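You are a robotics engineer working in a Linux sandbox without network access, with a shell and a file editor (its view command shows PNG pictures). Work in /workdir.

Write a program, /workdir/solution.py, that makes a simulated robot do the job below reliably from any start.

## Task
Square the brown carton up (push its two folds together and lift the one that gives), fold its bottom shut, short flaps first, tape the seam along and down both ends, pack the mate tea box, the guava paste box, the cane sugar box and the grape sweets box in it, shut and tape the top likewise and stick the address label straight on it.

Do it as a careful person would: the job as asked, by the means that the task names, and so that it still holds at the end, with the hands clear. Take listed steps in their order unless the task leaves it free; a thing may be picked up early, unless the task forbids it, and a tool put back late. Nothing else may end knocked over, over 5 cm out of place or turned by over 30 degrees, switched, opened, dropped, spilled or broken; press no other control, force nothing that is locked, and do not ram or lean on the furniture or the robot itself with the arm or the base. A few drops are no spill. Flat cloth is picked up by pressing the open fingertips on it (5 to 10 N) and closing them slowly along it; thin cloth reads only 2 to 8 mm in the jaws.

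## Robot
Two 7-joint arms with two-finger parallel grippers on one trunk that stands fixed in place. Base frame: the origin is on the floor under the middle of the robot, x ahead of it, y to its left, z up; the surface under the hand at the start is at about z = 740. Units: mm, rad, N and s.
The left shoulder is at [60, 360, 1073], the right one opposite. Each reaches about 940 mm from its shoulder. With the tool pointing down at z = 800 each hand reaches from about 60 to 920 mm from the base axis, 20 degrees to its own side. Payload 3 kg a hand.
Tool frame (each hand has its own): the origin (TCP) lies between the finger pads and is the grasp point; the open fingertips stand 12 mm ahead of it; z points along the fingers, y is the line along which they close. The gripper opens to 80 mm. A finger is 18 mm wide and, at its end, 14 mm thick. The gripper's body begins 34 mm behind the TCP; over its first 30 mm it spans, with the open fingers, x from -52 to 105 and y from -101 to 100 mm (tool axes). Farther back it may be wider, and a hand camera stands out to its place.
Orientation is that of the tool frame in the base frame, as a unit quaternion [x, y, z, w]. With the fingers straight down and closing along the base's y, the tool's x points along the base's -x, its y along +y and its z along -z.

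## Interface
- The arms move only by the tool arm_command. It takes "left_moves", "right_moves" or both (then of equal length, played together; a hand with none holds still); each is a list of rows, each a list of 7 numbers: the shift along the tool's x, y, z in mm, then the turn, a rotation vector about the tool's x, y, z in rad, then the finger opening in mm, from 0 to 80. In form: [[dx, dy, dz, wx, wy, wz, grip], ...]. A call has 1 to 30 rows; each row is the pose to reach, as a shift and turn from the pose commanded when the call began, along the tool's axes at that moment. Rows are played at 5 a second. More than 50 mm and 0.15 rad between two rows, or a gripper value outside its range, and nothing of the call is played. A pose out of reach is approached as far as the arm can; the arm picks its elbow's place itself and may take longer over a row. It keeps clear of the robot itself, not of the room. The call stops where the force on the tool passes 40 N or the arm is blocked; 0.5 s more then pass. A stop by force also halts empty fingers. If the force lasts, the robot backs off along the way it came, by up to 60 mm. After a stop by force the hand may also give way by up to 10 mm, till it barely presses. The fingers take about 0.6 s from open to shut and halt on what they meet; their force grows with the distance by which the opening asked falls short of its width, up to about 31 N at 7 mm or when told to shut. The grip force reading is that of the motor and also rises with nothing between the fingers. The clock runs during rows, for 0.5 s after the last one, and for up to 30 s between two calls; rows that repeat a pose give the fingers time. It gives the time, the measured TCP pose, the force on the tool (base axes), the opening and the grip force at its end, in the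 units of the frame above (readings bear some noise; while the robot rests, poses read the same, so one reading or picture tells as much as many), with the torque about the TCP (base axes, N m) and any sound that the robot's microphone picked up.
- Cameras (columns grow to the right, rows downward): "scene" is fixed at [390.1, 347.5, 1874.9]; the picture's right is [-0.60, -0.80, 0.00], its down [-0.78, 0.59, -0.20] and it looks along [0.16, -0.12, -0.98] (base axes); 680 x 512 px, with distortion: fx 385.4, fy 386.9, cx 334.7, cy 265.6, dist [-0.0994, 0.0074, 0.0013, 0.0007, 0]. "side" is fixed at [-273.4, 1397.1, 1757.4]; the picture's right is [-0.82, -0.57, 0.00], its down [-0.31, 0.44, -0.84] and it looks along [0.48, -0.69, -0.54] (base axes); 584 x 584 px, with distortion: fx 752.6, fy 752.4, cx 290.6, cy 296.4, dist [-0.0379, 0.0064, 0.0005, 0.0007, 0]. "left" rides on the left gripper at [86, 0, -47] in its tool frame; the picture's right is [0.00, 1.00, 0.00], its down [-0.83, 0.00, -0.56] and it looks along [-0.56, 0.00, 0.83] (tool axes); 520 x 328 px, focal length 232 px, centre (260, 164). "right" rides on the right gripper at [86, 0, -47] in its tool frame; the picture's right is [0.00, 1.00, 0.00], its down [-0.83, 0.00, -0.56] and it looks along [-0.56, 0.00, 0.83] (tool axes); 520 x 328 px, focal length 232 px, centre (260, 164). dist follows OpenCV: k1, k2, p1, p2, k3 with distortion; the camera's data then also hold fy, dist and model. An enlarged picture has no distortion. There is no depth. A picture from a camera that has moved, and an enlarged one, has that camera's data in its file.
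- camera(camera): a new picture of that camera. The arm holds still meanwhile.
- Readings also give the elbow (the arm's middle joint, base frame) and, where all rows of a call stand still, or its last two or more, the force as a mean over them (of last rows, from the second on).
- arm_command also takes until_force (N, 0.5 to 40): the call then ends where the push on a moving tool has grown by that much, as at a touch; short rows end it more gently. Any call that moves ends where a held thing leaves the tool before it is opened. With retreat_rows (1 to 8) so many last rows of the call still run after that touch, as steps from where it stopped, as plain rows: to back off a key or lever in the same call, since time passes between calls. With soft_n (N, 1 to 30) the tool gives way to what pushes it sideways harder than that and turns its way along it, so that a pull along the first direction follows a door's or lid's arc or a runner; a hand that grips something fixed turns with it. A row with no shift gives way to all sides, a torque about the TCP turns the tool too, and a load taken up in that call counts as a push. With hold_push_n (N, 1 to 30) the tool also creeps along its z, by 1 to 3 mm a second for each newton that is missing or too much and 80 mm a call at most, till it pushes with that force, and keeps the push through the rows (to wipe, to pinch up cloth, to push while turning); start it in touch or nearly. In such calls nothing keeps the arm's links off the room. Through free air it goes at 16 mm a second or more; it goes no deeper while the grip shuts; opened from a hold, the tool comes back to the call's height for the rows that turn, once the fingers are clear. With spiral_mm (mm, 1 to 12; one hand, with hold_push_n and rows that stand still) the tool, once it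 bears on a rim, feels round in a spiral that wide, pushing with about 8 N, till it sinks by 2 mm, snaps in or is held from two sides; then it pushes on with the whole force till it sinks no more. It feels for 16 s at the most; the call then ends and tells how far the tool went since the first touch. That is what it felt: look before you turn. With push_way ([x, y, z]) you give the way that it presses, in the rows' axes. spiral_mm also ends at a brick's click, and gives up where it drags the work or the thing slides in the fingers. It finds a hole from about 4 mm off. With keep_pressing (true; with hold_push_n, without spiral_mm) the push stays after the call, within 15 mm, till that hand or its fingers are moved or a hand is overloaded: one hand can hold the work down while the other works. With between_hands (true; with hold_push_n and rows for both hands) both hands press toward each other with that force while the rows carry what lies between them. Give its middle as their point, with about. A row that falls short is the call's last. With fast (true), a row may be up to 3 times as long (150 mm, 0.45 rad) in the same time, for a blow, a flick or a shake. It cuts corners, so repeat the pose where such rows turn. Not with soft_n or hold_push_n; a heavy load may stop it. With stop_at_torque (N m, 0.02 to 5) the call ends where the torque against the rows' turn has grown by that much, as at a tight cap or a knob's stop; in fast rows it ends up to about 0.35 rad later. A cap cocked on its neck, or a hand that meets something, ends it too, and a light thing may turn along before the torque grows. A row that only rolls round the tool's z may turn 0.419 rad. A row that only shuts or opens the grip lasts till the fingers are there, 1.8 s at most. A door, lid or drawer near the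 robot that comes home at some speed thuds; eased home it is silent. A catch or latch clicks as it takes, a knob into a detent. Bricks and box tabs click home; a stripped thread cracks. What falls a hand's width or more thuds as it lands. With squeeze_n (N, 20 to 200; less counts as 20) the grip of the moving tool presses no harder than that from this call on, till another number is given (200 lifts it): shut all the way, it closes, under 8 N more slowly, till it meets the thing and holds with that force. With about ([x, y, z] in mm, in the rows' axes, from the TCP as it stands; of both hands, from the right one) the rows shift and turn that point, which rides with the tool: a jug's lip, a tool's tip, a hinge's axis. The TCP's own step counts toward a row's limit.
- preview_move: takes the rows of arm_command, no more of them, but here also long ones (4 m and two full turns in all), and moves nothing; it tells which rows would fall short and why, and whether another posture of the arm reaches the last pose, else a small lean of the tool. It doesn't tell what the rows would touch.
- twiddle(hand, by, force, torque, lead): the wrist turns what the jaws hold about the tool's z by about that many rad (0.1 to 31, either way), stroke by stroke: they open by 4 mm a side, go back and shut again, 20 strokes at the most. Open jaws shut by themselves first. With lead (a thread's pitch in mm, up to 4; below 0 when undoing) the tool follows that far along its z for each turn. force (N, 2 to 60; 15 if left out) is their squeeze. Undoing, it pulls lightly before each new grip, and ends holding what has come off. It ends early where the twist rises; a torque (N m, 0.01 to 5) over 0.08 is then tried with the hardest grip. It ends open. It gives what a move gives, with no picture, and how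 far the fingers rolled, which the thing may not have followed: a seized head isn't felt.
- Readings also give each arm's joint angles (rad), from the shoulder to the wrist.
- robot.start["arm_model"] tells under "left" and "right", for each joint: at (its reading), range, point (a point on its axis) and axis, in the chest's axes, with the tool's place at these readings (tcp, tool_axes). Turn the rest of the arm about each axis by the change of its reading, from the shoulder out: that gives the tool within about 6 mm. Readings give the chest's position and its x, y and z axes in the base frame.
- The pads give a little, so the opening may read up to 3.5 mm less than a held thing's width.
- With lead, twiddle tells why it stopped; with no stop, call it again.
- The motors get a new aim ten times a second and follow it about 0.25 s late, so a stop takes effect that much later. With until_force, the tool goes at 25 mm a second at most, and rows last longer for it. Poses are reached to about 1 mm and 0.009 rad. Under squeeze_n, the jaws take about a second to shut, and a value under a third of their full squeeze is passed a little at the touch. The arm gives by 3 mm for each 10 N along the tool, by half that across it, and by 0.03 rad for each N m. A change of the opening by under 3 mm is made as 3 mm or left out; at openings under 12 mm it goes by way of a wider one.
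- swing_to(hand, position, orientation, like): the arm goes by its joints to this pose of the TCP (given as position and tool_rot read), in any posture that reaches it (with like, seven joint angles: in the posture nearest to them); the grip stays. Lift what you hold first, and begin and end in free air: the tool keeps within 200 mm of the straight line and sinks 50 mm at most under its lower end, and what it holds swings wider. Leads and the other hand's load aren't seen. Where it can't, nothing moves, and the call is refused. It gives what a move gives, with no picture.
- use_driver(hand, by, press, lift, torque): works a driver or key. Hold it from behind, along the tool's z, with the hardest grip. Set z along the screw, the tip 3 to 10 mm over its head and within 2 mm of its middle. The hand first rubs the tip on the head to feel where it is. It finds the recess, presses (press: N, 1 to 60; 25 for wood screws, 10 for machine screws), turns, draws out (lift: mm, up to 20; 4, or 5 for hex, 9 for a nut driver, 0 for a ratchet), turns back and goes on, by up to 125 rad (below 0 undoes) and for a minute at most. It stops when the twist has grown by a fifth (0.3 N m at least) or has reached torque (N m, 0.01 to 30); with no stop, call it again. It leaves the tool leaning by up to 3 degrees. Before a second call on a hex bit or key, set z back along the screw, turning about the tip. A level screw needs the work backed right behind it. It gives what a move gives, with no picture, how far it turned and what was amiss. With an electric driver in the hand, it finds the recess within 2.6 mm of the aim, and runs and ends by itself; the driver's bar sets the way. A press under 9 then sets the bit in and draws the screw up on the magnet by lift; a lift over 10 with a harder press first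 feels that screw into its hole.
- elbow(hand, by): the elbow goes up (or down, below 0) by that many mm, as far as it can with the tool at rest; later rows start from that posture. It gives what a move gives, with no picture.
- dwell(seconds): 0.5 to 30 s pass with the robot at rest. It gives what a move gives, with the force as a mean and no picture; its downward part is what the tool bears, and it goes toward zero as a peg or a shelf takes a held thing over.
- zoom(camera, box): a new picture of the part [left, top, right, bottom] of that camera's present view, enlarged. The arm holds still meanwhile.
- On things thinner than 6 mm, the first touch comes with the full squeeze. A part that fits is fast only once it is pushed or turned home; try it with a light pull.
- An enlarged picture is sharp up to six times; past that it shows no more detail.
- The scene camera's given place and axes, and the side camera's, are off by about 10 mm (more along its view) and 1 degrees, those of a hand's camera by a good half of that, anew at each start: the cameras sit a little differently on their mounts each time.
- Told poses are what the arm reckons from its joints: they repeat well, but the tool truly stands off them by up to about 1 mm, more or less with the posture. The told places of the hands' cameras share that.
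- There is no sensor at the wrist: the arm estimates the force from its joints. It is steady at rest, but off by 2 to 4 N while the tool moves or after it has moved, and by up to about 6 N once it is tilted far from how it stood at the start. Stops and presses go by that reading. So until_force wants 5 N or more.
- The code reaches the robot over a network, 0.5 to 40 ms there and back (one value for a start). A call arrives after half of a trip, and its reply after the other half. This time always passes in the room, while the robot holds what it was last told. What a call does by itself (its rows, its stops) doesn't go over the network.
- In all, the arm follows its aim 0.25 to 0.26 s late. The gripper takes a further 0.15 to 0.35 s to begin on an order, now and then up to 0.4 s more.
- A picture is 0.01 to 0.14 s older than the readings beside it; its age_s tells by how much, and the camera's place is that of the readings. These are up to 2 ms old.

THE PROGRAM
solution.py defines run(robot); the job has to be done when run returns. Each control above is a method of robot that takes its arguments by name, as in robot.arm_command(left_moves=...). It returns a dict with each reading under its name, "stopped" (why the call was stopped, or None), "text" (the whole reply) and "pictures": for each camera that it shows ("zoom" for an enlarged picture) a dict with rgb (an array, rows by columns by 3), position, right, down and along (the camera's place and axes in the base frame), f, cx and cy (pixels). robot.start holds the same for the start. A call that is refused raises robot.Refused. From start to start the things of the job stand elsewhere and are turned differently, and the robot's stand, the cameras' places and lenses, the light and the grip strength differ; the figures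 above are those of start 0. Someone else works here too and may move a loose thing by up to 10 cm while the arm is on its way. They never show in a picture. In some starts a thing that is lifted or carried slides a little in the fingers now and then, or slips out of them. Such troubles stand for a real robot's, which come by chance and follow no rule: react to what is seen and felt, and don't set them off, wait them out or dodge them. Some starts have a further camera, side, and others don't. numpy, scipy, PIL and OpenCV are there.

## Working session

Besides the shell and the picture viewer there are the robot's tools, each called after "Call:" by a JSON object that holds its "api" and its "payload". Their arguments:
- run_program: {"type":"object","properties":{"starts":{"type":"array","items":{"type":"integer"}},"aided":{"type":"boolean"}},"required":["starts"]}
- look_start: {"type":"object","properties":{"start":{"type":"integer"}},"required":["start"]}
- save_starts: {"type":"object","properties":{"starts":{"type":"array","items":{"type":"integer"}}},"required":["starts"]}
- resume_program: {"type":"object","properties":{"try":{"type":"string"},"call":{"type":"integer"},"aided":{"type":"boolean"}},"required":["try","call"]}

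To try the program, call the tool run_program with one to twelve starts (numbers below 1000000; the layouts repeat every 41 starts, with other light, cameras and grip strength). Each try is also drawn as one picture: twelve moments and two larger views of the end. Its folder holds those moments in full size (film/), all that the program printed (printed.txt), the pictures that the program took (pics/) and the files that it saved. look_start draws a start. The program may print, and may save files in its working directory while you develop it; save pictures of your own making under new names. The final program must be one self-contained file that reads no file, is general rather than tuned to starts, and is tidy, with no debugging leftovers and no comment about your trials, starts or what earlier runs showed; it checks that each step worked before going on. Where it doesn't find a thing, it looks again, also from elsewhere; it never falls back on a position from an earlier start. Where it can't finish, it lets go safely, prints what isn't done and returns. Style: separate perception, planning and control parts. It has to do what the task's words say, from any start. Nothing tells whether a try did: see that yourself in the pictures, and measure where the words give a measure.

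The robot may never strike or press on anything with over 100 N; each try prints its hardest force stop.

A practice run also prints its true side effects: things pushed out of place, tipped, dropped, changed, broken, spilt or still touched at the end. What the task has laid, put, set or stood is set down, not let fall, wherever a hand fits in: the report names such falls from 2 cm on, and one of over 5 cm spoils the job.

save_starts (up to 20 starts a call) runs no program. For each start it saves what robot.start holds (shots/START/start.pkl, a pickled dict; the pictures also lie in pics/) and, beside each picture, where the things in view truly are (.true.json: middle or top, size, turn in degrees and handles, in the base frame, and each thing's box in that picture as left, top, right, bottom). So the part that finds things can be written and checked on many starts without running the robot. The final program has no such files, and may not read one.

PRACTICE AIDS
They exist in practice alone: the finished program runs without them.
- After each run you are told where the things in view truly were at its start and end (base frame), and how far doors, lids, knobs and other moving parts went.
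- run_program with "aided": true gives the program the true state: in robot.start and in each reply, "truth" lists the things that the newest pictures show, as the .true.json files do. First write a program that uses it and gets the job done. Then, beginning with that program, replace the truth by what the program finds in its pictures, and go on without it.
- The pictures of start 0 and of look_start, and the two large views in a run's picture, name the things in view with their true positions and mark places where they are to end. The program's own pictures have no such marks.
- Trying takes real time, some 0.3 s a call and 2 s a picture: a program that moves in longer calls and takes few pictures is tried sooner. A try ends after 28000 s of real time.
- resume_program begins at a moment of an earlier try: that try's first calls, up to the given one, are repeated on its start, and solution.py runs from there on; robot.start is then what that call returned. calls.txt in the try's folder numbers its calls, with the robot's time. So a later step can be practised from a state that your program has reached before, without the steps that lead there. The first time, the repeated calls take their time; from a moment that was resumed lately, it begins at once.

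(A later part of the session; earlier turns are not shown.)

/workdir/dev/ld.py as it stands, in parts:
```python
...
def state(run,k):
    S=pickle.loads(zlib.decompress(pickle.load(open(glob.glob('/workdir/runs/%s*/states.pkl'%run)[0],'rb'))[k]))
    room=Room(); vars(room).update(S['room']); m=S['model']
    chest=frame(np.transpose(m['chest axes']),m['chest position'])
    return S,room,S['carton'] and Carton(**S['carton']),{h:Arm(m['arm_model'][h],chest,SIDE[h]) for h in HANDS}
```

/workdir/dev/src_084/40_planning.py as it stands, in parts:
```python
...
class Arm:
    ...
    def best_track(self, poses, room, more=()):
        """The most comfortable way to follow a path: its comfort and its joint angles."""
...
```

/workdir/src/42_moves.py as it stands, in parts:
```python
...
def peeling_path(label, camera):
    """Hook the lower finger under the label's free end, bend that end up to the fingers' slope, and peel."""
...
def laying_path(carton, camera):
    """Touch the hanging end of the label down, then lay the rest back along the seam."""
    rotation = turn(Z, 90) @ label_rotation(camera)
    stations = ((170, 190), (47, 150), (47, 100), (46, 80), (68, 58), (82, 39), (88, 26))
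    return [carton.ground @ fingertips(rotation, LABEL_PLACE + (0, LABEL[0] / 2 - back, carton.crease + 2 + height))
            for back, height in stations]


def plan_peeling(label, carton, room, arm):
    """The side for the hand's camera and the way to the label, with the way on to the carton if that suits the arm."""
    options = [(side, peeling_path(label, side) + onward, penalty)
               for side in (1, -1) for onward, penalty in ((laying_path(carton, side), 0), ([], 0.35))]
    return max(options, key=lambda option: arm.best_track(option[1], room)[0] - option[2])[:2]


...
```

```bash
cd /workdir; ls runs/092_start1006 | grep -v '^v' | head -20; grep -A22 '^#531' runs/092_start1006/log.txt | cut -c1-420; sed -n '531,536p' runs/092_start1006/calls.txt | cut -c1-400; cat dev/ov.py | head -150
```

```text
calls.txt
film
film.png
fits.pkl
log.txt
pics
printed.txt
solution.py
states.pkl
#531 831s travel/rise R[ 554 -524 1159] F[ 2.8 -0.7 -0.5] w0 | C[653 -39 802] y-96 t90 w90 bb=90 bt=90 fb=90 ft=90 lb=90 lt=93 rb=90 rt=91 
   sync right [-1.1 -0.1 -8. ] 3.4
#532 835s swing/swing swing_to R[ 534 -149 1153] F[ 0.1 -1.2  0.3] w0 q[ 1.9 -0.7 -1.3  1.9  2.9 -0.6 -2.4] | C[653 -39 802] y-96 t90 w90 bb=90 bt=90 fb=90 ft=90 lb=90 lt=93 rb=90 rt=91 
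#533 836s lay_label/travel R[ 534 -149 1153] F[ 0.2 -1.2  0.3] w0 q[ 1.9 -0.7 -1.3  1.9  2.9 -0.6 -2.4] | C[653 -39 802] y-96 t90 w90 bb=90 bt=90 fb=90 ft=90 lb=90 lt=93 rb=90 rt=91 
   SETBACK the right hand fell short of its aim
#534 838s _run_module_as_main/stand_back L[ 441  570 1170] F[ 0.1  0.1 -0.4] w80 | C[653 -39 802] y-96 t90 w90 bb=90 bt=90 fb=90 ft=90 lb=90 lt=93 rb=90 rt=91 
#535 838s _run_module_as_main/stand_back R[ 534 -149 1153] F[ 0.3 -1.2  0.3] w0 | C[653 -39 802] y-96 t90 w90 bb=90 bt=90 fb=90 ft=90 lb=90 lt=93 rb=90 rt=91  right hand out of reach, approached as far as the arm can: row 1 (row 1: joint 5, 6 at its end (1 is at the shoulder); short by 8.0 mm and 0.0 rad)
#537 841s look_from/travel L[ 557  158 1129] F[-0.3  0.   3. ] w80 q[-0.5 -0.1  0.9  2.   0.   1.2 -1.2] | C[653 -39 802] y-96 t90 w90 bb=90 bt=90 fb=90 ft=90 lb=90 lt=93 rb=90 rt=91 
#538 cam left
   carton [576.2 -31.5  -5.9] skew -0.2 [86.6 87.9 90.5 90. ] sup 0.83 moved [-0.9 -0.3 -0.5] err[-0.4 -0.5  0.3] 0.1 | C[653 -39 802] y-96 t90 w90 bb=90 bt=90 fb=90 ft=90 lb=90 lt=93 rb=90 rt=91
== 16 sticking the label on (after call 538)
   locate white [ 473.2 -137.3   55.5] score 0.00 sup 0.04 mate tea box err[-77.8 -30.3] -24.5
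   find_label_on -> None
#539 842s travel/rise R[ 534 -149 1153] F[ 0.1 -2.2 -0.6] w0 | C[653 -39 802] y-96 t90 w90 bb=90 bt=90 fb=90 ft=90 lb=90 lt=93 rb=90 rt=91  right hand out of reach, approached as far as the arm can: row 1 (row 1: joint 5, 6 at its end (1 is at the shoulder); short by 25.0 mm and 0.0 rad)
#539 REFUSED swing_to it found no way there; nothing moved
#540 844s travel/swing L[ 520  500 1130] F[ 1.9 -2.3 -1. ] w80 q[-0.7 -0.3  0.4  2.2  0.1  1.2 -1.9] | C[653 -39 802] y-96 t90 w90 bb=90 bt=90 fb=90 ft=90 lb=90 lt=93 rb=90 rt=91 
#540 REFUSED swing_to it found no way there; nothing moved
#540 REFUSED swing_to it found no way there; nothing moved
#541 846s <genexpr>/swing swing_to R[ 622 -223 1264] F[ 1.9 -0.4 -1. ] w0 q[ 1.5 -0.6 -1.   2.   2.3 -0.2 -1.7] | C[653 -39 802] y-96 t90 w90 bb=90 bt=90 fb=90 ft=90 lb=90 lt=93 rb=90 rt=91 
#541 REFUSED swing_to it found no way there; nothing moved
#541 REFUSED swing_to it found no way there; nothing moved
#542 848s <genexpr>/swing swing_to R[ 629 -219 1348] F[ 1.4 -2.7 -1.1] w0 q[ 1.1 -0.5 -0.7  2.1  1.9  0.2 -1.2] | C[653 -39 802] y-96 t90 w90 bb=90 bt=90 fb=90 ft=90 lb=90 lt=93 rb=90 rt=91 
#543 850s swing/swing swing_to R[ 532 -148 1167] F[ 1.2 -1.4  1.1] w0 q[ 0.3 -0.3 -0.   2.2  0.7  1.   0. ] | C[653 -39 802] y-96 t90 w90 bb=90 bt=90 fb=90 ft=90 lb=90 lt=93 rb=90 rt=91 
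531 830.6 s arm_command
532 835.3 s swing_to
533 836.2 s arm_command
534 837.7 s arm_command
535 838.4 s arm_command
536 838.5 s preview_move


# ---------------- dev overlay
import pickle, zlib, base64, sys, time, traceback
from PIL import Image
np.set_printoptions(precision=1, suppress=True, linewidth=250)
class D: n = 0; truth = {}; job = None; f = open('log.txt', 'w'); states = {}; k = 0; stop_after = None; fits = []
def log(*a): print(*a, file=D.f, flush=True)
def tstate():
    t = D.truth; c = t.get('brown carton')
    if not c: return ''
    fl = ' '.join('%s=%.0f' % (k.split()[2][0] + k.split()[3][0], v['now']) for k, v in sorted(t.items()) if 'flap' in k and abs(v.get('now', 0)) > 3)
    w = t.get('brown carton left wall', {}).get('now', -1)
    return 'C%s y%.0f t%.0f w%.0f %s' % (np.round(c['centre']).astype(int), c['yaw'], c.get('tilt', 0), w, fl)
_call = Arms.call
def call(s, control, **a):
    try: r = _call(s, control, **a)
    except s.robot.Refused as e:
        log('#%d REFUSED %s %s' % (D.n, control, e)); raise
    D.n += 1
    tr = r.get('truth')
    if tr is not None:
        if isinstance(tr, dict): tr = tr.get('things', [])
        new = {o['name']: o for o in tr}
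        for k, o in new.items():
            old = D.truth.get(k)
            if old and not k.startswith('brown') and 'centre' in o and np.linalg.norm(np.subtract(o['centre'], old['centre'])) > 3 and min(np.linalg.norm(s.pose(h)[:3, 3] - o['centre']) for h in HANDS) > 130:
                log('   MOVED', k, old['centre'], o['centre'], o['yaw'])
        D.truth.update(new)
    fr = [f.name for f in traceback.extract_stack()[:-1] if f.name not in ('call', '<lambda>', '<listcomp>', 'move', 'run', 'picture', '<module>', 'wrapped', 'work', 'go', '_run_code', 'attempt')][-2:]
    if control == 'preview_move':
        if 'fall short' in r['text']: log('#%d preview' % D.n, r['text'][:260].replace(chr(10), ' '))
        return r
    if control in ('camera', 'zoom'): log('#%d cam %s' % (D.n, a['camera'])); return r
    hs = [h for h in HANDS if h + '_moves' in a or a.get('hand') == h] or HANDS
    ex = [l for l in r['text'].splitlines() if l.startswith('heard') or 'out of reach' in l or 'fell short' in l]
    g = D.truth.get('red tape gun')
    if g and tr is not None and 'red tape gun' in new and s.opening['right'] == 0 and 15 < s.width('right') < 30:
        a_, b_ = carry(inverse(s.pose('right')), [g['handles'][0], g['centre']]); d_ = b_ - a_; dr = np.arctan2(d_[2], -d_[0])
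        ex.insert(0, 'GUN droop %.0f dx %.0f dz %.0f f%.0f' % (np.degrees(dr), 59 - a_[0] * np.cos(dr) + a_[2] * np.sin(dr), a_[2] * np.cos(dr) + a_[0] * np.sin(dr) - 2, r['right_grip_force']))
    if 'grip_gently' in fr: ex.append('f%.1f' % r['left_grip_force'])
    log('#%d %.0fs %s%s' % (D.n, r['clock'], '/'.join(fr), '' if control == 'arm_command' else ' ' + control), *['%s%s F%s w%.0f%s' % (h[0].upper(), s.pose(h)[:3, 3].round().astype(int), s.force(h), s.width(h), ' q%s' % s.joints(h) if fr[-1] in ('travel', 'swing', 'bring', 'raise_elbow') else '') for h in hs], '|', tstate(), r['stopped'] or '', *[e[:200] for e in ex])
    return r
Arms.call = call
_ra = Arms.resume_aim
def resume_aim(s, *hands):
    for h in hands:
        d, a = apart(s.aim[h], s.pose(h))
        if d > 1.8 or a > .8: log('   sync', h, s.pose(h)[:3, 3] - s.aim[h][:3, 3], '%.1f' % a)
    _ra(s, *hands)
Arms.resume_aim = resume_aim
def true_carton():
    t = D.truth; c = t.get('brown carton')
    return c
def sheet(views, shape, name):
    ims = []
    for v in views[-4:]:
        im = v.rgb.astype(np.uint8).copy()
        if shape is not None:
            m = v.silhouette(shape); im[(m - cv2.erode(m, np.ones((3, 3), np.uint8))) > 0] = (255, 255, 0)
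        ims.append(im)
    Image.fromarray(np.hstack(ims)).save('v%03d_%s.jpg' % (D.n, name), quality=88)
_fit_carton = fit_carton
def fit_carton(views, guess, reaches=(14, 10, 6, 4, 3, 2)):
    c, f = _fit_carton(views, guess, reaches)
    front = min((carry(c.frame, (sx * (SHORT / 2 * cos(c.skew) + BOARD / 2), sx * SHORT / 2 * sin(c.skew), 0)) for sx in (1, -1)), key=lambda p: np.linalg.norm(p - D.truth['brown carton']['centre'])) if 'brown carton' in D.truth else 0
    err = '' if 'brown carton' not in D.truth else 'err%s %.1f' % (front - D.truth['brown carton']['centre'], wrap(yaw_of(c.ground) - D.truth['brown carton']['yaw'] - 90, 180))
    log('   carton', place_of(c.ground), 'skew %.1f' % c.skew, np.array(c.flaps), 'sup %.2f' % f.support, 'moved', f.values[:3], err, '|', tstate())
    sheet(views, c.shape(), 'carton'); D.fits.append((D.n, guess, [(v.rgb.astype(np.uint8), v.told, v.focal, v.centre, v.clear > .5, v.lens) for v in views] if len(views) < 5 else None, dict(D.truth)))
    return c, f
_locate = locate
def locate(views, colour, shape, z, guess, *a, **k):
    pose, f = _locate(views, colour, shape, z, guess, *a, **k); err = ''
    if D.truth:
        key = lambda o: o['handles'][0] if o['name'] == 'red tape gun' else o['centre']
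        o = min((o for o in D.truth.values() if 'centre' in o and not o['name'].startswith('brown')), key=lambda o: np.linalg.norm(pose[:2, 3] - key(o)[:2]))
        err = '%s err%s %.1f' % (o['name'], pose[:2, 3] - key(o)[:2], wrap(yaw_of(pose) - o['yaw'], 90))
    log('   locate', colour, f.values, 'score %.2f' % (guess[3] if len(guess) > 3 else 0), 'sup %.2f' % f.support, err)
    if len(views) < 5: sheet(views, placed(pose, shape), colour)
    return pose, f
def logged(name, show=lambda r: r):
    f = globals()[name]
    def g(*a, **k):
        r = f(*a, **k); log('   %s ->' % name, show(r)); return r
    globals()[name] = g
logged('find_box_inside', lambda r: r if r is None else r[:3, 3]); logged('is_taped'); logged('find_label_on', lambda r: r if r is None else place_of(r))
_fgs = find_gun_seat
def find_gun_seat(view, tool):
    r = _fgs(view, tool); log('   seat', r[:3, 3], np.degrees(rotation_vector(r[:3, :3]))[1].round(1)); sheet([view], placed(tool @ inverse(GUN_GRIP @ r), gun_red_shape()[:1]), 'seat'); return r
logged('plan_box_push', lambda p: (p[2][:3, 3], p[-2][:3, 3], p[2][:3, 2]))
logged('find_box', lambda r: r if r is None else (r[:3, 3], r[2, :3]))
_shows_inside = shows_inside
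def shows_inside(views, name, carton):
    inside = inside_points(carton)
    log('   inside', name, {c: '%.3f' % share_of(views, c, inside) for c, _ in BOXES.values()}, [(k[:4], np.round(carry(inverse(carton.ground), D.truth[k]['centre'])).astype(int).tolist(), round(wrap(D.truth[k]['yaw'] - yaw_of(carton.ground), 180)), D.truth[k].get('tilt')) for k in BOXES if k in D.job.lifted and k in D.truth])
    D.fits.append((-D.n, carton, [(v.rgb.astype(np.uint8), v.told, v.focal, v.centre, v.clear > .5, v.lens) for v in views], dict(D.truth)))
    o = D.truth[name]; log('   shows', _shows_inside(views, name, carton)); return bool(np.all(np.abs(carry(inverse(carton.ground), o['centre'])[:2]) < (75, 110))) if globals().get('CHEAT') else _shows_inside(views, name, carton)
_ga = Job.gun_angle
def ga(s, kind, f):
    r = _ga(s, kind, f); log('   angle', kind, '%.0f' % r, 'of', gun_angles(kind, s.arms.strength('right'))); return r
Job.gun_angle = ga
_steps = Job.steps
def snapshot(job, index):
    own = {k: v for k, v in vars(job).items() if k not in ('arms', 'mover', 'room', 'eyes', 'outcomes')}
    c = job.carton
    S = dict(own=own, room=vars(job.room), lenses={h: (l.error, l.cast) for h, l in job.eyes.lenses.items()}, carton=c and vars(c), aim=job.arms.aim, opening=job.arms.opening, height=job.mover.height, index=index, n=D.n, truth=D.truth, model=D.model)
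    D.states[index] = zlib.compress(pickle.dumps(S)); pickle.dump(D.states, open('states.pkl', 'wb'))
def steps(job):
    D.job = job; out = []; first = 0
    if 'RESUME' in globals():
        S = D.S; first = globals().get('FIRST', S['index']); vars(job).update({k: v for k, v in S['own'].items() if k != 'doubts'}); vars(job.room).update(S['room'])
        for h, (e, c) in S['lenses'].items(): job.eyes.lenses[h].error, job.eyes.lenses[h].cast = e, c
        job.eyes.carton = S['carton'] and Carton(**S['carton']); job.mover.height, D.n, D.truth = S['height'], S['n'], S['truth']
        if 'MID' in globals(): D.n = MID; job.lifted |= set(list(BOXES)[:max(first - 8, 0)]); job.take_stock()
        else:
            job.arms.aim, job.arms.opening = S['aim'], S['opening']
            if first in (4, 14, 16): job.eyes.views = job.eyes.look('left')
    def wrap_step(i, name, step):
        def wrapped():
            if i not in D.states: snapshot(job, i)
            log('== %d %s (after call %d)' % (i, name, D.n))
            try: return step()
            except Setback as e:
                log('   SETBACK', e); D.k += 1
                if D.k >= globals().get('MAX_SETBACKS', 99): print('%s: %s' % (name, e)); raise Quit()
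                raise
        return wrapped
    return [(name, wrap_step(i, name, step)) for i, (name, step) in enumerate(_steps(job))][first:globals().get('LAST', 98) + 1]
Job.steps = steps
class Quit(BaseException): pass
_run = run
def run(robot):
    if 'RESUME' in globals():
        D.S = pickle.loads(zlib.decompress(base64.b64decode(RESUME))); robot.start.update(D.S['model'])
    D.model = {k: robot.start[k] for k in ('arm_model', 'chest axes', 'chest position')}
    tr = robot.start.get('truth')
    if tr: D.truth.update({o['name']: o for o in (tr.get('things') if isinstance(tr, dict) else tr)})
    try: _run(robot)
    except Quit: pass
    finally:
        open('fits.pkl', 'wb').write(zlib.compress(pickle.dumps([(n, vars(g), vs and [(cv2.imencode('.png', v[0])[1], *v[1:5], vars(v[5])) for v in vs], t) for n, g, vs, t in D.fits]), 1))
        log('END', D.n, tstate())
```

```bash
cd /workdir; cat src/40_planning.py; cat dev/ld.py; cat dev/mk.sh
```

```text
# ======================================================================== planning

def hand_points(poses, opening):
    points = np.vstack([outline(finger_shape(opening), 4), outline(hand_body_shape(), 7)])
    return np.vstack([carry(pose, points) for pose in poses])


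class Room:
    """The table and what stands on it, the carton aside."""

    CELL = 5.0

    def __init__(self):
        self.things = {}
        self.top = self.relief = None

    def shapes(self, without=()):
        return [prism for name, pose in self.things.items() if name not in without
                for prism in placed(pose, own_shape(name))]

    def _cells(self, image, points):
        return lookup(image.astype(np.float32), (points[:, 1::-1] - AREA[::-1, 0]) / self.CELL)

    def on_table(self, points):
        return self._cells(self.top, points) > 0.5

    def gaps(self, points, without=(), more=()):
        gaps = distance_to(self.shapes(without) + list(more), points)
        if self.relief is not None:
            relief = self._cells(cv2.dilate(self.relief, np.ones((3, 3))), points)
            gaps = np.minimum(gaps, np.where(relief > 1, 0.6 * (points[:, 2] - TABLE - relief), np.inf))
        return gaps

    def clearance(self, points, without=(), more=()):
        return self.gaps(points, without, more).min()


def densified(poses, step=70.0, angle=25.0):
    dense = [poses[0]]
    for a, b in zip(poses, poses[1:]):
        count = int(np.max(apart(a, b) / vec(step, angle))) + 1
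        dense += [blend(a, b, (i + 1) / count) for i in range(count)]
    return dense


class Arm:
    """The kinematics of one arm."""

    # Postures to begin a search from: fingers down, toward the other hand, and ahead in two ways.
    SEEDS = ((0.2, 0.3, 0, 1.9, 0, 1), (0.4, 0.4, -0.3, 2.1, 1.4, 1.3),
             (1.1, 0.6, 0, 2.1, -2, 1.4), (0.4, 0, 0.1, 2.5, -2.6, 1))

    def __init__(self, model, chest, side):
        self.side = side
        self.at, self.limits = np.array(model['at']), np.array(model['range'])
        self.points = carry(chest, model['point'])
        self.axes = np.array([chest[:3, :3] @ unit(axis) for axis in model['axis']])
        self.tool = chest @ frame(Rotation.from_matrix(np.transpose(model['tool_axes'])).as_matrix(), model['tcp'])

    def forward(self, joints):
        """The tool's pose, and each joint's axis and a point on it."""
        rotation, offset = np.eye(3), np.zeros(3)
        axes, points = np.empty((2, 7, 3))
        for i, angle in enumerate(joints - self.at):
            axes[i], points[i] = rotation @ self.axes[i], rotation @ self.points[i] + offset
            rotation = rotation @ cv2.Rodrigues(self.axes[i] * angle)[0]
            offset = points[i] - rotation @ self.points[i]
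        return frame(rotation, offset) @ self.tool, axes, points

    def inward(self, pose):
        """The level direction from a pose toward the shoulder."""
        return unit((self.points[0] - pose[:3, 3]) * (1, 1, 0))

    def solve(self, goal, joints):
        """Joint angles near the given ones that reach a pose, or None."""
        middle, half = self.limits.mean(1), np.ptp(self.limits, axis=1) / 2
        for step in range(50):
            tool, axes, points = self.forward(joints)
            error = np.r_[(goal[:3, 3] - tool[:3, 3]) / 300, cv2.Rodrigues(goal[:3, :3] @ tool[:3, :3].T)[0].ravel()]
            if step > 3 and np.abs(error).max() < 0.003:
                return joints
            jacobian = np.vstack([np.cross(axes, tool[:3, 3] - points).T / 300, axes.T])
            used = (joints - middle) / half
            freedom = jacobian.T * np.clip(8 * (1 - np.abs(used)), 0.03, 1)[:, None]
            undo = freedom @ np.linalg.inv(jacobian @ freedom + 5e-4 * np.eye(6))
            ease = -0.12 * used ** 7 * (step < 25)
            change = undo @ (error - jacobian @ ease) + ease
            joints = np.clip(joints + change * min(1, 0.4 / (np.abs(change).max() + 1e-9)), *self.limits.T)
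        return None

    def follow(self, poses, joints):
        """The joint angles along a path, or None if the arm cannot stay on it."""
        track = []
        for pose in densified(poses):
            joints = self.solve(pose, joints)
            if joints is None or track and np.abs(joints - track[-1]).max() > 1.2:
                return None
            track.append(joints)
        return np.array(track)

    def arc(self, ends, postures):
        """The poses between two ends as the joints turn evenly, in postures near the given ones; or []."""
        first, last = (self.solve(pose, joints) for pose, joints in zip(ends, postures))
        if first is None or last is None:
            return []
        count = 2 + int(np.abs(last - first).max() / 0.35)
        return [ends[0], *(self.forward(joints)[0] for joints in np.linspace(first, last, count + 1)[1:-1]), ends[1]]

    def stages(self, joints, posture, height):
        """Poses and postures ever less of the way from one posture to another, with the tool kept up to a height."""
        for share in (0.5, 0.25, 0.12, 0.06):
            between = joints + share * (posture - joints)
            pose = self.forward(between)[0]
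            pose = at_height(pose, max(pose[2, 3], height))
            between = self.solve(pose, between)
            if between is not None:
                yield pose, between

    def link_gap(self, track, room, more=()):
        """How far the links keep off the room; at the wrist the forearm bulges to the inner side."""
        links = []
        for joints in track:
            _, axes, points = self.forward(joints)
            elbow, wrist, last = points[[3, 5, 6]]
            bulge = wrist - 75 * self.side * axes[5]
            links += [elbow, (elbow + wrist) / 2, wrist, last, bulge, bulge + (elbow - bulge) / 4]
        links = np.array(links)
        return min(room.clearance(links, more=more), links[:, 2].min() - TABLE) - 55

    def comfort(self, track, room, more=()):
        """High with the joints off their ends, the links clear, the elbow up and out and the shoulder untwisted."""
        if track is None:
            return -np.inf
        spare = min((track - self.limits[:, 0]).min(), (self.limits[:, 1] - track).min(), track[:, 3].min() - 0.5)
        elbow = np.array([self.forward(joints)[2][3] for joints in track])
        up, out, twist = elbow[:, 2].min(), (self.side * elbow[:, 1]).min(), np.abs(track[:, [0, 2]]).max()
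        return (min(spare, 0.3) + min(self.link_gap(track, room, more), 25) / 100
                + (up - 1300) / 2000 + min(out - 250, 0) / 700 + min(1.3 - twist, 0) / 4)

    def best_track(self, poses, room, more=()):
        """The most comfortable way to follow a path: its comfort and its joint angles."""
        starts = []
        for seed, roll in itertools.product(self.SEEDS, (-2.4, -0.8, 0.8)):
            joints = self.solve(poses[0], vec(*seed, roll))
            if joints is not None and all(np.abs(joints - other).max() > 0.5 for other in starts):
                starts.append(joints)
        tracks = [self.follow(poses, joints) for joints in starts] + [None]
        return max(((self.comfort(track, room, more), track) for track in tracks), key=lambda pair: pair[0])


def fingertips(rotation, point):
    """The tool pose that has the middle of its fingertips at a point."""
    return frame(rotation, point - TIP * rotation[:, 2])


def touching(rotation, point, normal, opening, gap=0.0):
    """The tool pose whose fingertips stand over a point and, with their nearest corner, at its plane."""
    half = opening / 2 + FINGER[1]
    nearest = np.min(corners((FINGER[0], 2 * half, 0)) @ rotation.T @ normal)
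    return fingertips(rotation, point + normal * (gap - nearest))


def watching(hand, x, y, z):
    """A pose from which a hand's camera looks at a place from that hand's own side."""
    return frame(pointing_down(90 * SIDE[hand], -4), (x - 20, y + 190 * SIDE[hand], z))


def survey_poses(hand):
    stations = ((540, 340, 180, -10), (600, 400, 90, -15), (640, 300, 20, -20), (600, 320, 90, -40), (580, 200, 90, -4))
    return [frame(pointing_down(SIDE[hand] * heading, lean), (x, SIDE[hand] * y, 1130))
            for x, y, heading, lean in stations]


import glob,pickle,sys,time
sys.path.insert(0,'/workdir/dev')
exec(''.join(open(f).read() for f in sorted(glob.glob('/workdir/src/*.py'))))
from viz import hcat,vcat,save
np.set_printoptions(precision=1,suppress=True,linewidth=200)
import zlib
def state(run,k):
    S=pickle.loads(zlib.decompress(pickle.load(open(glob.glob('/workdir/runs/%s*/states.pkl'%run)[0],'rb'))[k]))
    room=Room(); vars(room).update(S['room']); m=S['model']
    chest=frame(np.transpose(m['chest axes']),m['chest position'])
    return S,room,S['carton'] and Carton(**S['carton']),{h:Arm(m['arm_model'][h],chest,SIDE[h]) for h in HANDS}
#!/bin/bash
# mk.sh -> final solution.py from src/ ; mk.sh ov.py -> with dev overlays. R=run K=step resumes; L=last step; M=max setbacks
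cd /workdir; cat src/*.py > solution.py; for f in "$@"; do cat dev/$f >> solution.py; done
[ -n "$F" ] && echo "FIRST=$F" >> solution.py; [ -n "$L" ] && echo "LAST=$L" >> solution.py; [ -n "$M" ] && echo "MAX_SETBACKS=$M" >> solution.py
[ -n "$C" ] && echo "MID=$C" >> solution.py
if [ -n "$R" ]; then python3 - "$(ls runs/${R}/states.pkl | head -1)" <<'P'
import sys,pickle,base64,zlib,os
S=pickle.load(open(sys.argv[1],'rb')); k=int(os.environ['K'])
open('solution.py','a').write('RESUME=%r\n'%base64.b64encode(S[k]).decode())
print('resume',sys.argv[1].split('/')[1],'call',pickle.loads(zlib.decompress(S[k]))['n'])
P
fi
python3 -m py_compile solution.py && echo built $(wc -l < solution.py)
```

```bash
cd /workdir; cat > dev/t40.py <<'E'
exec(open('/workdir/dev/ld.py').read())
S,room,carton,arms=state('092_start1006',16)
arm=arms['right']
print(arm.limits.T)
label=room.things['label']
side,path=plan_peeling(label,carton,room,arm)
print(side,len(path))
for s in (1,-1):
    for nm,p in (('peel',peeling_path(label,s)),('both',peeling_path(label,s)+laying_path(carton,s)),('lay',laying_path(carton,s))):
        c,t=arm.best_track(p,room)
        print(s,nm,'%.2f'%c, None if t is None else (t[0],t[-1]))
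E
python3 dev/t40.py; grep -n "swing_to" runs/092_start1006/log.txt | cut -c1-150 | tail -12; grep -A40 '^#543' runs/092_start1006/log.txt | cut -c1-160
```

```text
[[-2.9 -1.7 -2.9  0.1 -2.9 -0.6 -3.6]
 [ 2.9  1.7  2.9  3.   2.9  3.1  2.1]]
1 13
1 peel 0.48 (array([ 0.7,  0.4, -0.9,  2.4,  2.6,  0.1, -0.7]), array([ 0.5,  0. , -0.5,  2.5,  1.5, -0.2,  0.3]))
1 both 0.48 (array([ 0.7,  0.4, -0.9,  2.4,  2.6,  0.1, -0.7]), array([ 0.7,  0.3, -0.2,  2.3,  1.3,  0.6, -0.5]))
1 lay 0.58 (array([ 0.3, -0.2, -0. ,  2.4,  0.8,  0.9, -0.2]), array([ 0.4,  0.3,  0.1,  2.3,  1.2,  0.6, -0.5]))
-1 peel 0.46 (array([-0.9,  0.2,  0.5,  2.4, -2.7,  0.1,  1. ]), array([-0.8,  0. ,  0.3,  2.5, -1.5, -0.1, -0.2]))
-1 both -0.09 (array([ 1.1,  0.6, -1.2,  2.5,  2.3,  0.3, -3.3]), array([ 0.3,  0.3,  0.2,  2.3,  1.2,  0.5, -3.6]))
-1 lay 0.36 (array([ 0.2, -0.2,  0.1,  2.4,  0.9,  0.9, -3.3]), array([-0.1,  0.3,  0.6,  2.3,  1.1,  0.4, -3.6]))
226:#208 322s swing/swing swing_to L[ 420  -11 1190] F[-2.1 -4.   1.6] w79 q[ 0.8 -0.4  0.3  2.5 -1.9  1.   0.7] | C[589 -31 895] y-97 t180 w90 bb=90 
310:#283 442s swing/swing swing_to L[ 456  298 1130] F[ 1.2 -1.1  0.2] w80 q[ 0.  -0.5 -0.1  2.5  0.4  1.2  1.5] | C[652 -38 802] y-96 t90 w90 bb=90 b
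575:#522 813s swing/swing swing_to R[ 524 -511  968] F[ 3.  -0.9 -0.2] w80 q[ 0.9  0.1 -1.1  2.3  2.7 -0.2 -1. ] | C[653 -39 802] y-96 t90 w90 bb=90 b
588:#532 835s swing/swing swing_to R[ 534 -149 1153] F[ 0.1 -1.2  0.3] w0 q[ 1.9 -0.7 -1.3  1.9  2.9 -0.6 -2.4] | C[653 -39 802] y-96 t90 w90 bb=90 bt
600:#539 REFUSED swing_to it found no way there; nothing moved
602:#540 REFUSED swing_to it found no way there; nothing moved
603:#540 REFUSED swing_to it found no way there; nothing moved
604:#541 846s <genexpr>/swing swing_to R[ 622 -223 1264] F[ 1.9 -0.4 -1. ] w0 q[ 1.5 -0.6 -1.   2.   2.3 -0.2 -1.7] | C[653 -39 802] y-96 t90 w90 bb=9
605:#541 REFUSED swing_to it found no way there; nothing moved
606:#541 REFUSED swing_to it found no way there; nothing moved
607:#542 848s <genexpr>/swing swing_to R[ 629 -219 1348] F[ 1.4 -2.7 -1.1] w0 q[ 1.1 -0.5 -0.7  2.1  1.9  0.2 -1.2] | C[653 -39 802] y-96 t90 w90 bb=9
608:#543 850s swing/swing swing_to R[ 532 -148 1167] F[ 1.2 -1.4  1.1] w0 q[ 0.3 -0.3 -0.   2.2  0.7  1.   0. ] | C[653 -39 802] y-96 t90 w90 bb=90 bt
#543 850s swing/swing swing_to R[ 532 -148 1167] F[ 1.2 -1.4  1.1] w0 q[ 0.3 -0.3 -0.   2.2  0.7  1.   0. ] | C[653 -39 802] y-96 t90 w90 bb=90 bt=90 fb=90 ft=9
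#544 851s lay_label/travel R[ 532 -147 1167] F[ 1.2 -1.4  1.2] w0 q[ 0.3 -0.3 -0.   2.2  0.7  1.   0. ] | C[653 -39 802] y-96 t90 w90 bb=90 bt=90 fb=90 ft=90 lb
#545 853s lay_label/travel R[ 532 -147 1062] F[-1.  -2.  -0.8] w0 q[ 0.3 -0.2 -0.   2.4  0.8  0.9 -0.2] | C[653 -39 802] y-96 t90 w90 bb=90 bt=90 fb=90 ft=90 lb
#547 856s lay_label/travel L[ 586   63 1129] F[-0.9  1.  -1.9] w72 q[-0.3  0.1  0.7  2.   0.7  1.1 -1.6] | C[653 -39 802] y-96 t90 w90 bb=90 bt=90 fb=90 ft=90 l
#548 858s lay_label/travel L[586  64 932] F[ 0.6 -0.1 -0.1] w72 q[-0.3  0.4  0.7  2.1  0.7  0.6 -1.8] | C[653 -39 802] y-96 t90 w90 bb=90 bt=90 fb=90 ft=90 lb=9
#549 861s label/lay_label R[545 -25 972] F[ 1.1 -0.4  1. ] w0 | C[653 -39 802] y-96 t90 w90 bb=90 bt=90 fb=90 ft=90 lb=90 lt=93 rb=90 rt=91 
#550 866s label/lay_label R[541 -64 898] F[-0.2  1.1 -0.8] w0 | C[652 -40 802] y-96 t90 w90 bb=90 bt=90 fb=90 ft=90 lb=90 lt=93 rb=90 rt=91 
#551 869s label/lay_label L[581  14 886] F[-1.  -1.1  1.2] w72 | C[652 -40 802] y-96 t90 w90 bb=90 bt=90 fb=90 ft=90 lb=90 lt=93 rb=90 rt=91 
#552 871s label/lay_label L[582  14 879] F[-4.9  0.6 28.7] w72 | C[652 -40 802] y-96 t90 w90 bb=90 bt=90 fb=90 ft=90 lb=90 lt=93 rb=90 rt=91 
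#553 873s lay_label/grip R[540 -65 899] F[ 0.1 -1.5 -0.3] w20 | C[652 -40 802] y-96 t90 w90 bb=90 bt=90 fb=90 ft=90 lb=90 lt=93 rb=90 rt=91 
#554 875s label/lay_label R[ 535 -110  899] F[ 0.4  0.2 -0.1] w20 | C[652 -40 802] y-96 t90 w90 bb=90 bt=90 fb=90 ft=90 lb=90 lt=93 rb=90 rt=91 
#555 877s label/lay_label R[ 536 -110  949] F[ 0.6 -1.3 -1.2] w20 | C[652 -40 802] y-96 t90 w90 bb=90 bt=90 fb=90 ft=90 lb=90 lt=93 rb=90 rt=91 
#556 879s lay_label/release_carton L[581  14 938] F[ 0.7  0.4 -1.7] w72 | C[652 -40 802] y-96 t90 w90 bb=90 bt=90 fb=90 ft=90 lb=90 lt=93 rb=90 rt=91 
#557 880s travel/rise L[ 580   14 1130] F[-1.1  1.5  1.3] w72 | C[652 -40 802] y-96 t90 w90 bb=90 bt=90 fb=90 ft=90 lb=90 lt=93 rb=90 rt=91 
#559 883s park/travel L[ 440  570 1130] F[ 1.1 -1.2  1.6] w72 q[-0.7 -0.4  0.2  2.3  0.1  1.2 -2.2] | C[652 -40 802] y-96 t90 w90 bb=90 bt=90 fb=90 ft=90 lb=90 
#560 885s travel/rise R[ 536 -111 1167] F[-0.4 -1.9 -0.2] w20 | C[652 -40 802] y-96 t90 w90 bb=90 bt=90 fb=90 ft=90 lb=90 lt=93 rb=90 rt=91 
#562 889s park/travel R[ 440 -570 1130] F[ 1.2 -0.9 -0.8] w20 q[ 0.1 -0.4 -0.5  2.3 -0.2  1.2 -1.9] | C[652 -40 802] y-96 t90 w90 bb=90 bt=90 fb=90 ft=90 lb=90 
#564 892s look_from/travel L[ 557  158 1129] F[ 1.  -0.9  0.8] w80 q[-0.5 -0.1  0.9  2.   0.   1.2 -1.2] | C[652 -40 802] y-96 t90 w90 bb=90 bt=90 fb=90 ft=90 l
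#565 cam left
   carton [575.7 -32.2  -5.7] skew -0.2 [86.4 87.8 90.5 90. ] sup 0.88 moved [-0.5 -0.7  0.1] err[ 0.1 -0.1  0.3] 0.3 | C[652 -40 802] y-96 t90 w90 bb=90 bt=90 
   locate white [547.8 -23.8  83.9] score 0.90 sup 1.00 address label err[-0.2  0.2] -0.1
   find_label_on -> [547.8 -23.8  83.9]
#567 894s park/travel L[ 440  570 1130] F[0.  0.1 0.6] w80 q[-0.8 -0.4  0.2  2.3  0.1  1.2 -2.2] | C[652 -40 802] y-96 t90 w90 bb=90 bt=90 fb=90 ft=90 lb=90 lt=
#569 898s press_label/travel R[ 544  -62 1130] F[ 1.  -1.3  0.4] w20 q[ 0.4  0.   0.1  1.9 -0.   1.2 -0.9] | C[652 -40 802] y-96 t90 w90 bb=90 bt=90 fb=90 ft=90
#570 899s press_label/travel R[544 -62 905] F[ 0.5 -0.9  2. ] w20 q[ 0.4  0.3  0.1  2.1 -0.1  0.7 -0.9] | C[652 -40 802] y-96 t90 w90 bb=90 bt=90 fb=90 ft=90 lb
#571 902s label/press_label R[544 -62 890] F[ 1.1 -1.9  0.3] w20 | C[652 -40 802] y-96 t90 w90 bb=90 bt=90 fb=90 ft=90 lb=90 lt=93 rb=90 rt=91 
#572 906s label/press_label R[548 -24 889] F[ 1.7 -1.8  0.4] w20 | C[652 -40 802] y-96 t90 w90 bb=90 bt=90 fb=90 ft=90 lb=90 lt=93 rb=90 rt=91 
#573 910s label/press_label R[552  14 890] F[ 1.1 -1.  -0.9] w20 | C[652 -40 802] y-96 t90 w90 bb=90 bt=90 fb=90 ft=90 lb=90 lt=93 rb=90 rt=91 
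#574 912s travel/rise L[ 440  570 1130] F[ 3.5 -0.8 -0.4] w80 R[ 552   14 1130] F[ 0.9 -0.8  0.7] w20 | C[652 -40 802] y-96 t90 w90 bb=90 bt=90 fb=90 ft=90 lb=9
#577 914s look_from/travel L[ 556  157 1129] F[0.6 0.2 0.4] w80 q[-0.5 -0.1  0.9  2.   0.   1.2 -1.2] R[ 556 -223 1130] F[ 0.7 -1.4  1.2] w80 q[ 0.3 -0.1 -0.   
#578 cam left
#579 cam right
   carton [576.8 -31.9  -5.3] skew -0.2 [86.2 90.1 90.5 90.1] sup 0.90 moved [1.1 0.2 0.4] err[1.3 0.7 0.3] 0.7 | C[652 -40 802] y-96 t90 w90 bb=90 bt=90 fb=90 
   locate white [549.  -23.8  84.1] score 0.93 sup 1.00 address label err[1.  0.2] 0.1
   find_label_on -> [549.  -23.8  84.1]
#582 917s park/travel L[ 440  570 1129] F[ 1.5 -1.1 -0.5] w80 q[-0.8 -0.4  0.2  2.3  0.1  1.2 -2.2] R[ 440 -570 1130] F[ 1.2 -0.4 -0.7] w80 q[ 0.1 -0.4 -0.5  2.
END 582 C[652 -40 802] y-96 t90 w90 bb=90 bt=90 fb=90 ft=90 lb=90 lt=93 rb=90 rt=91
```

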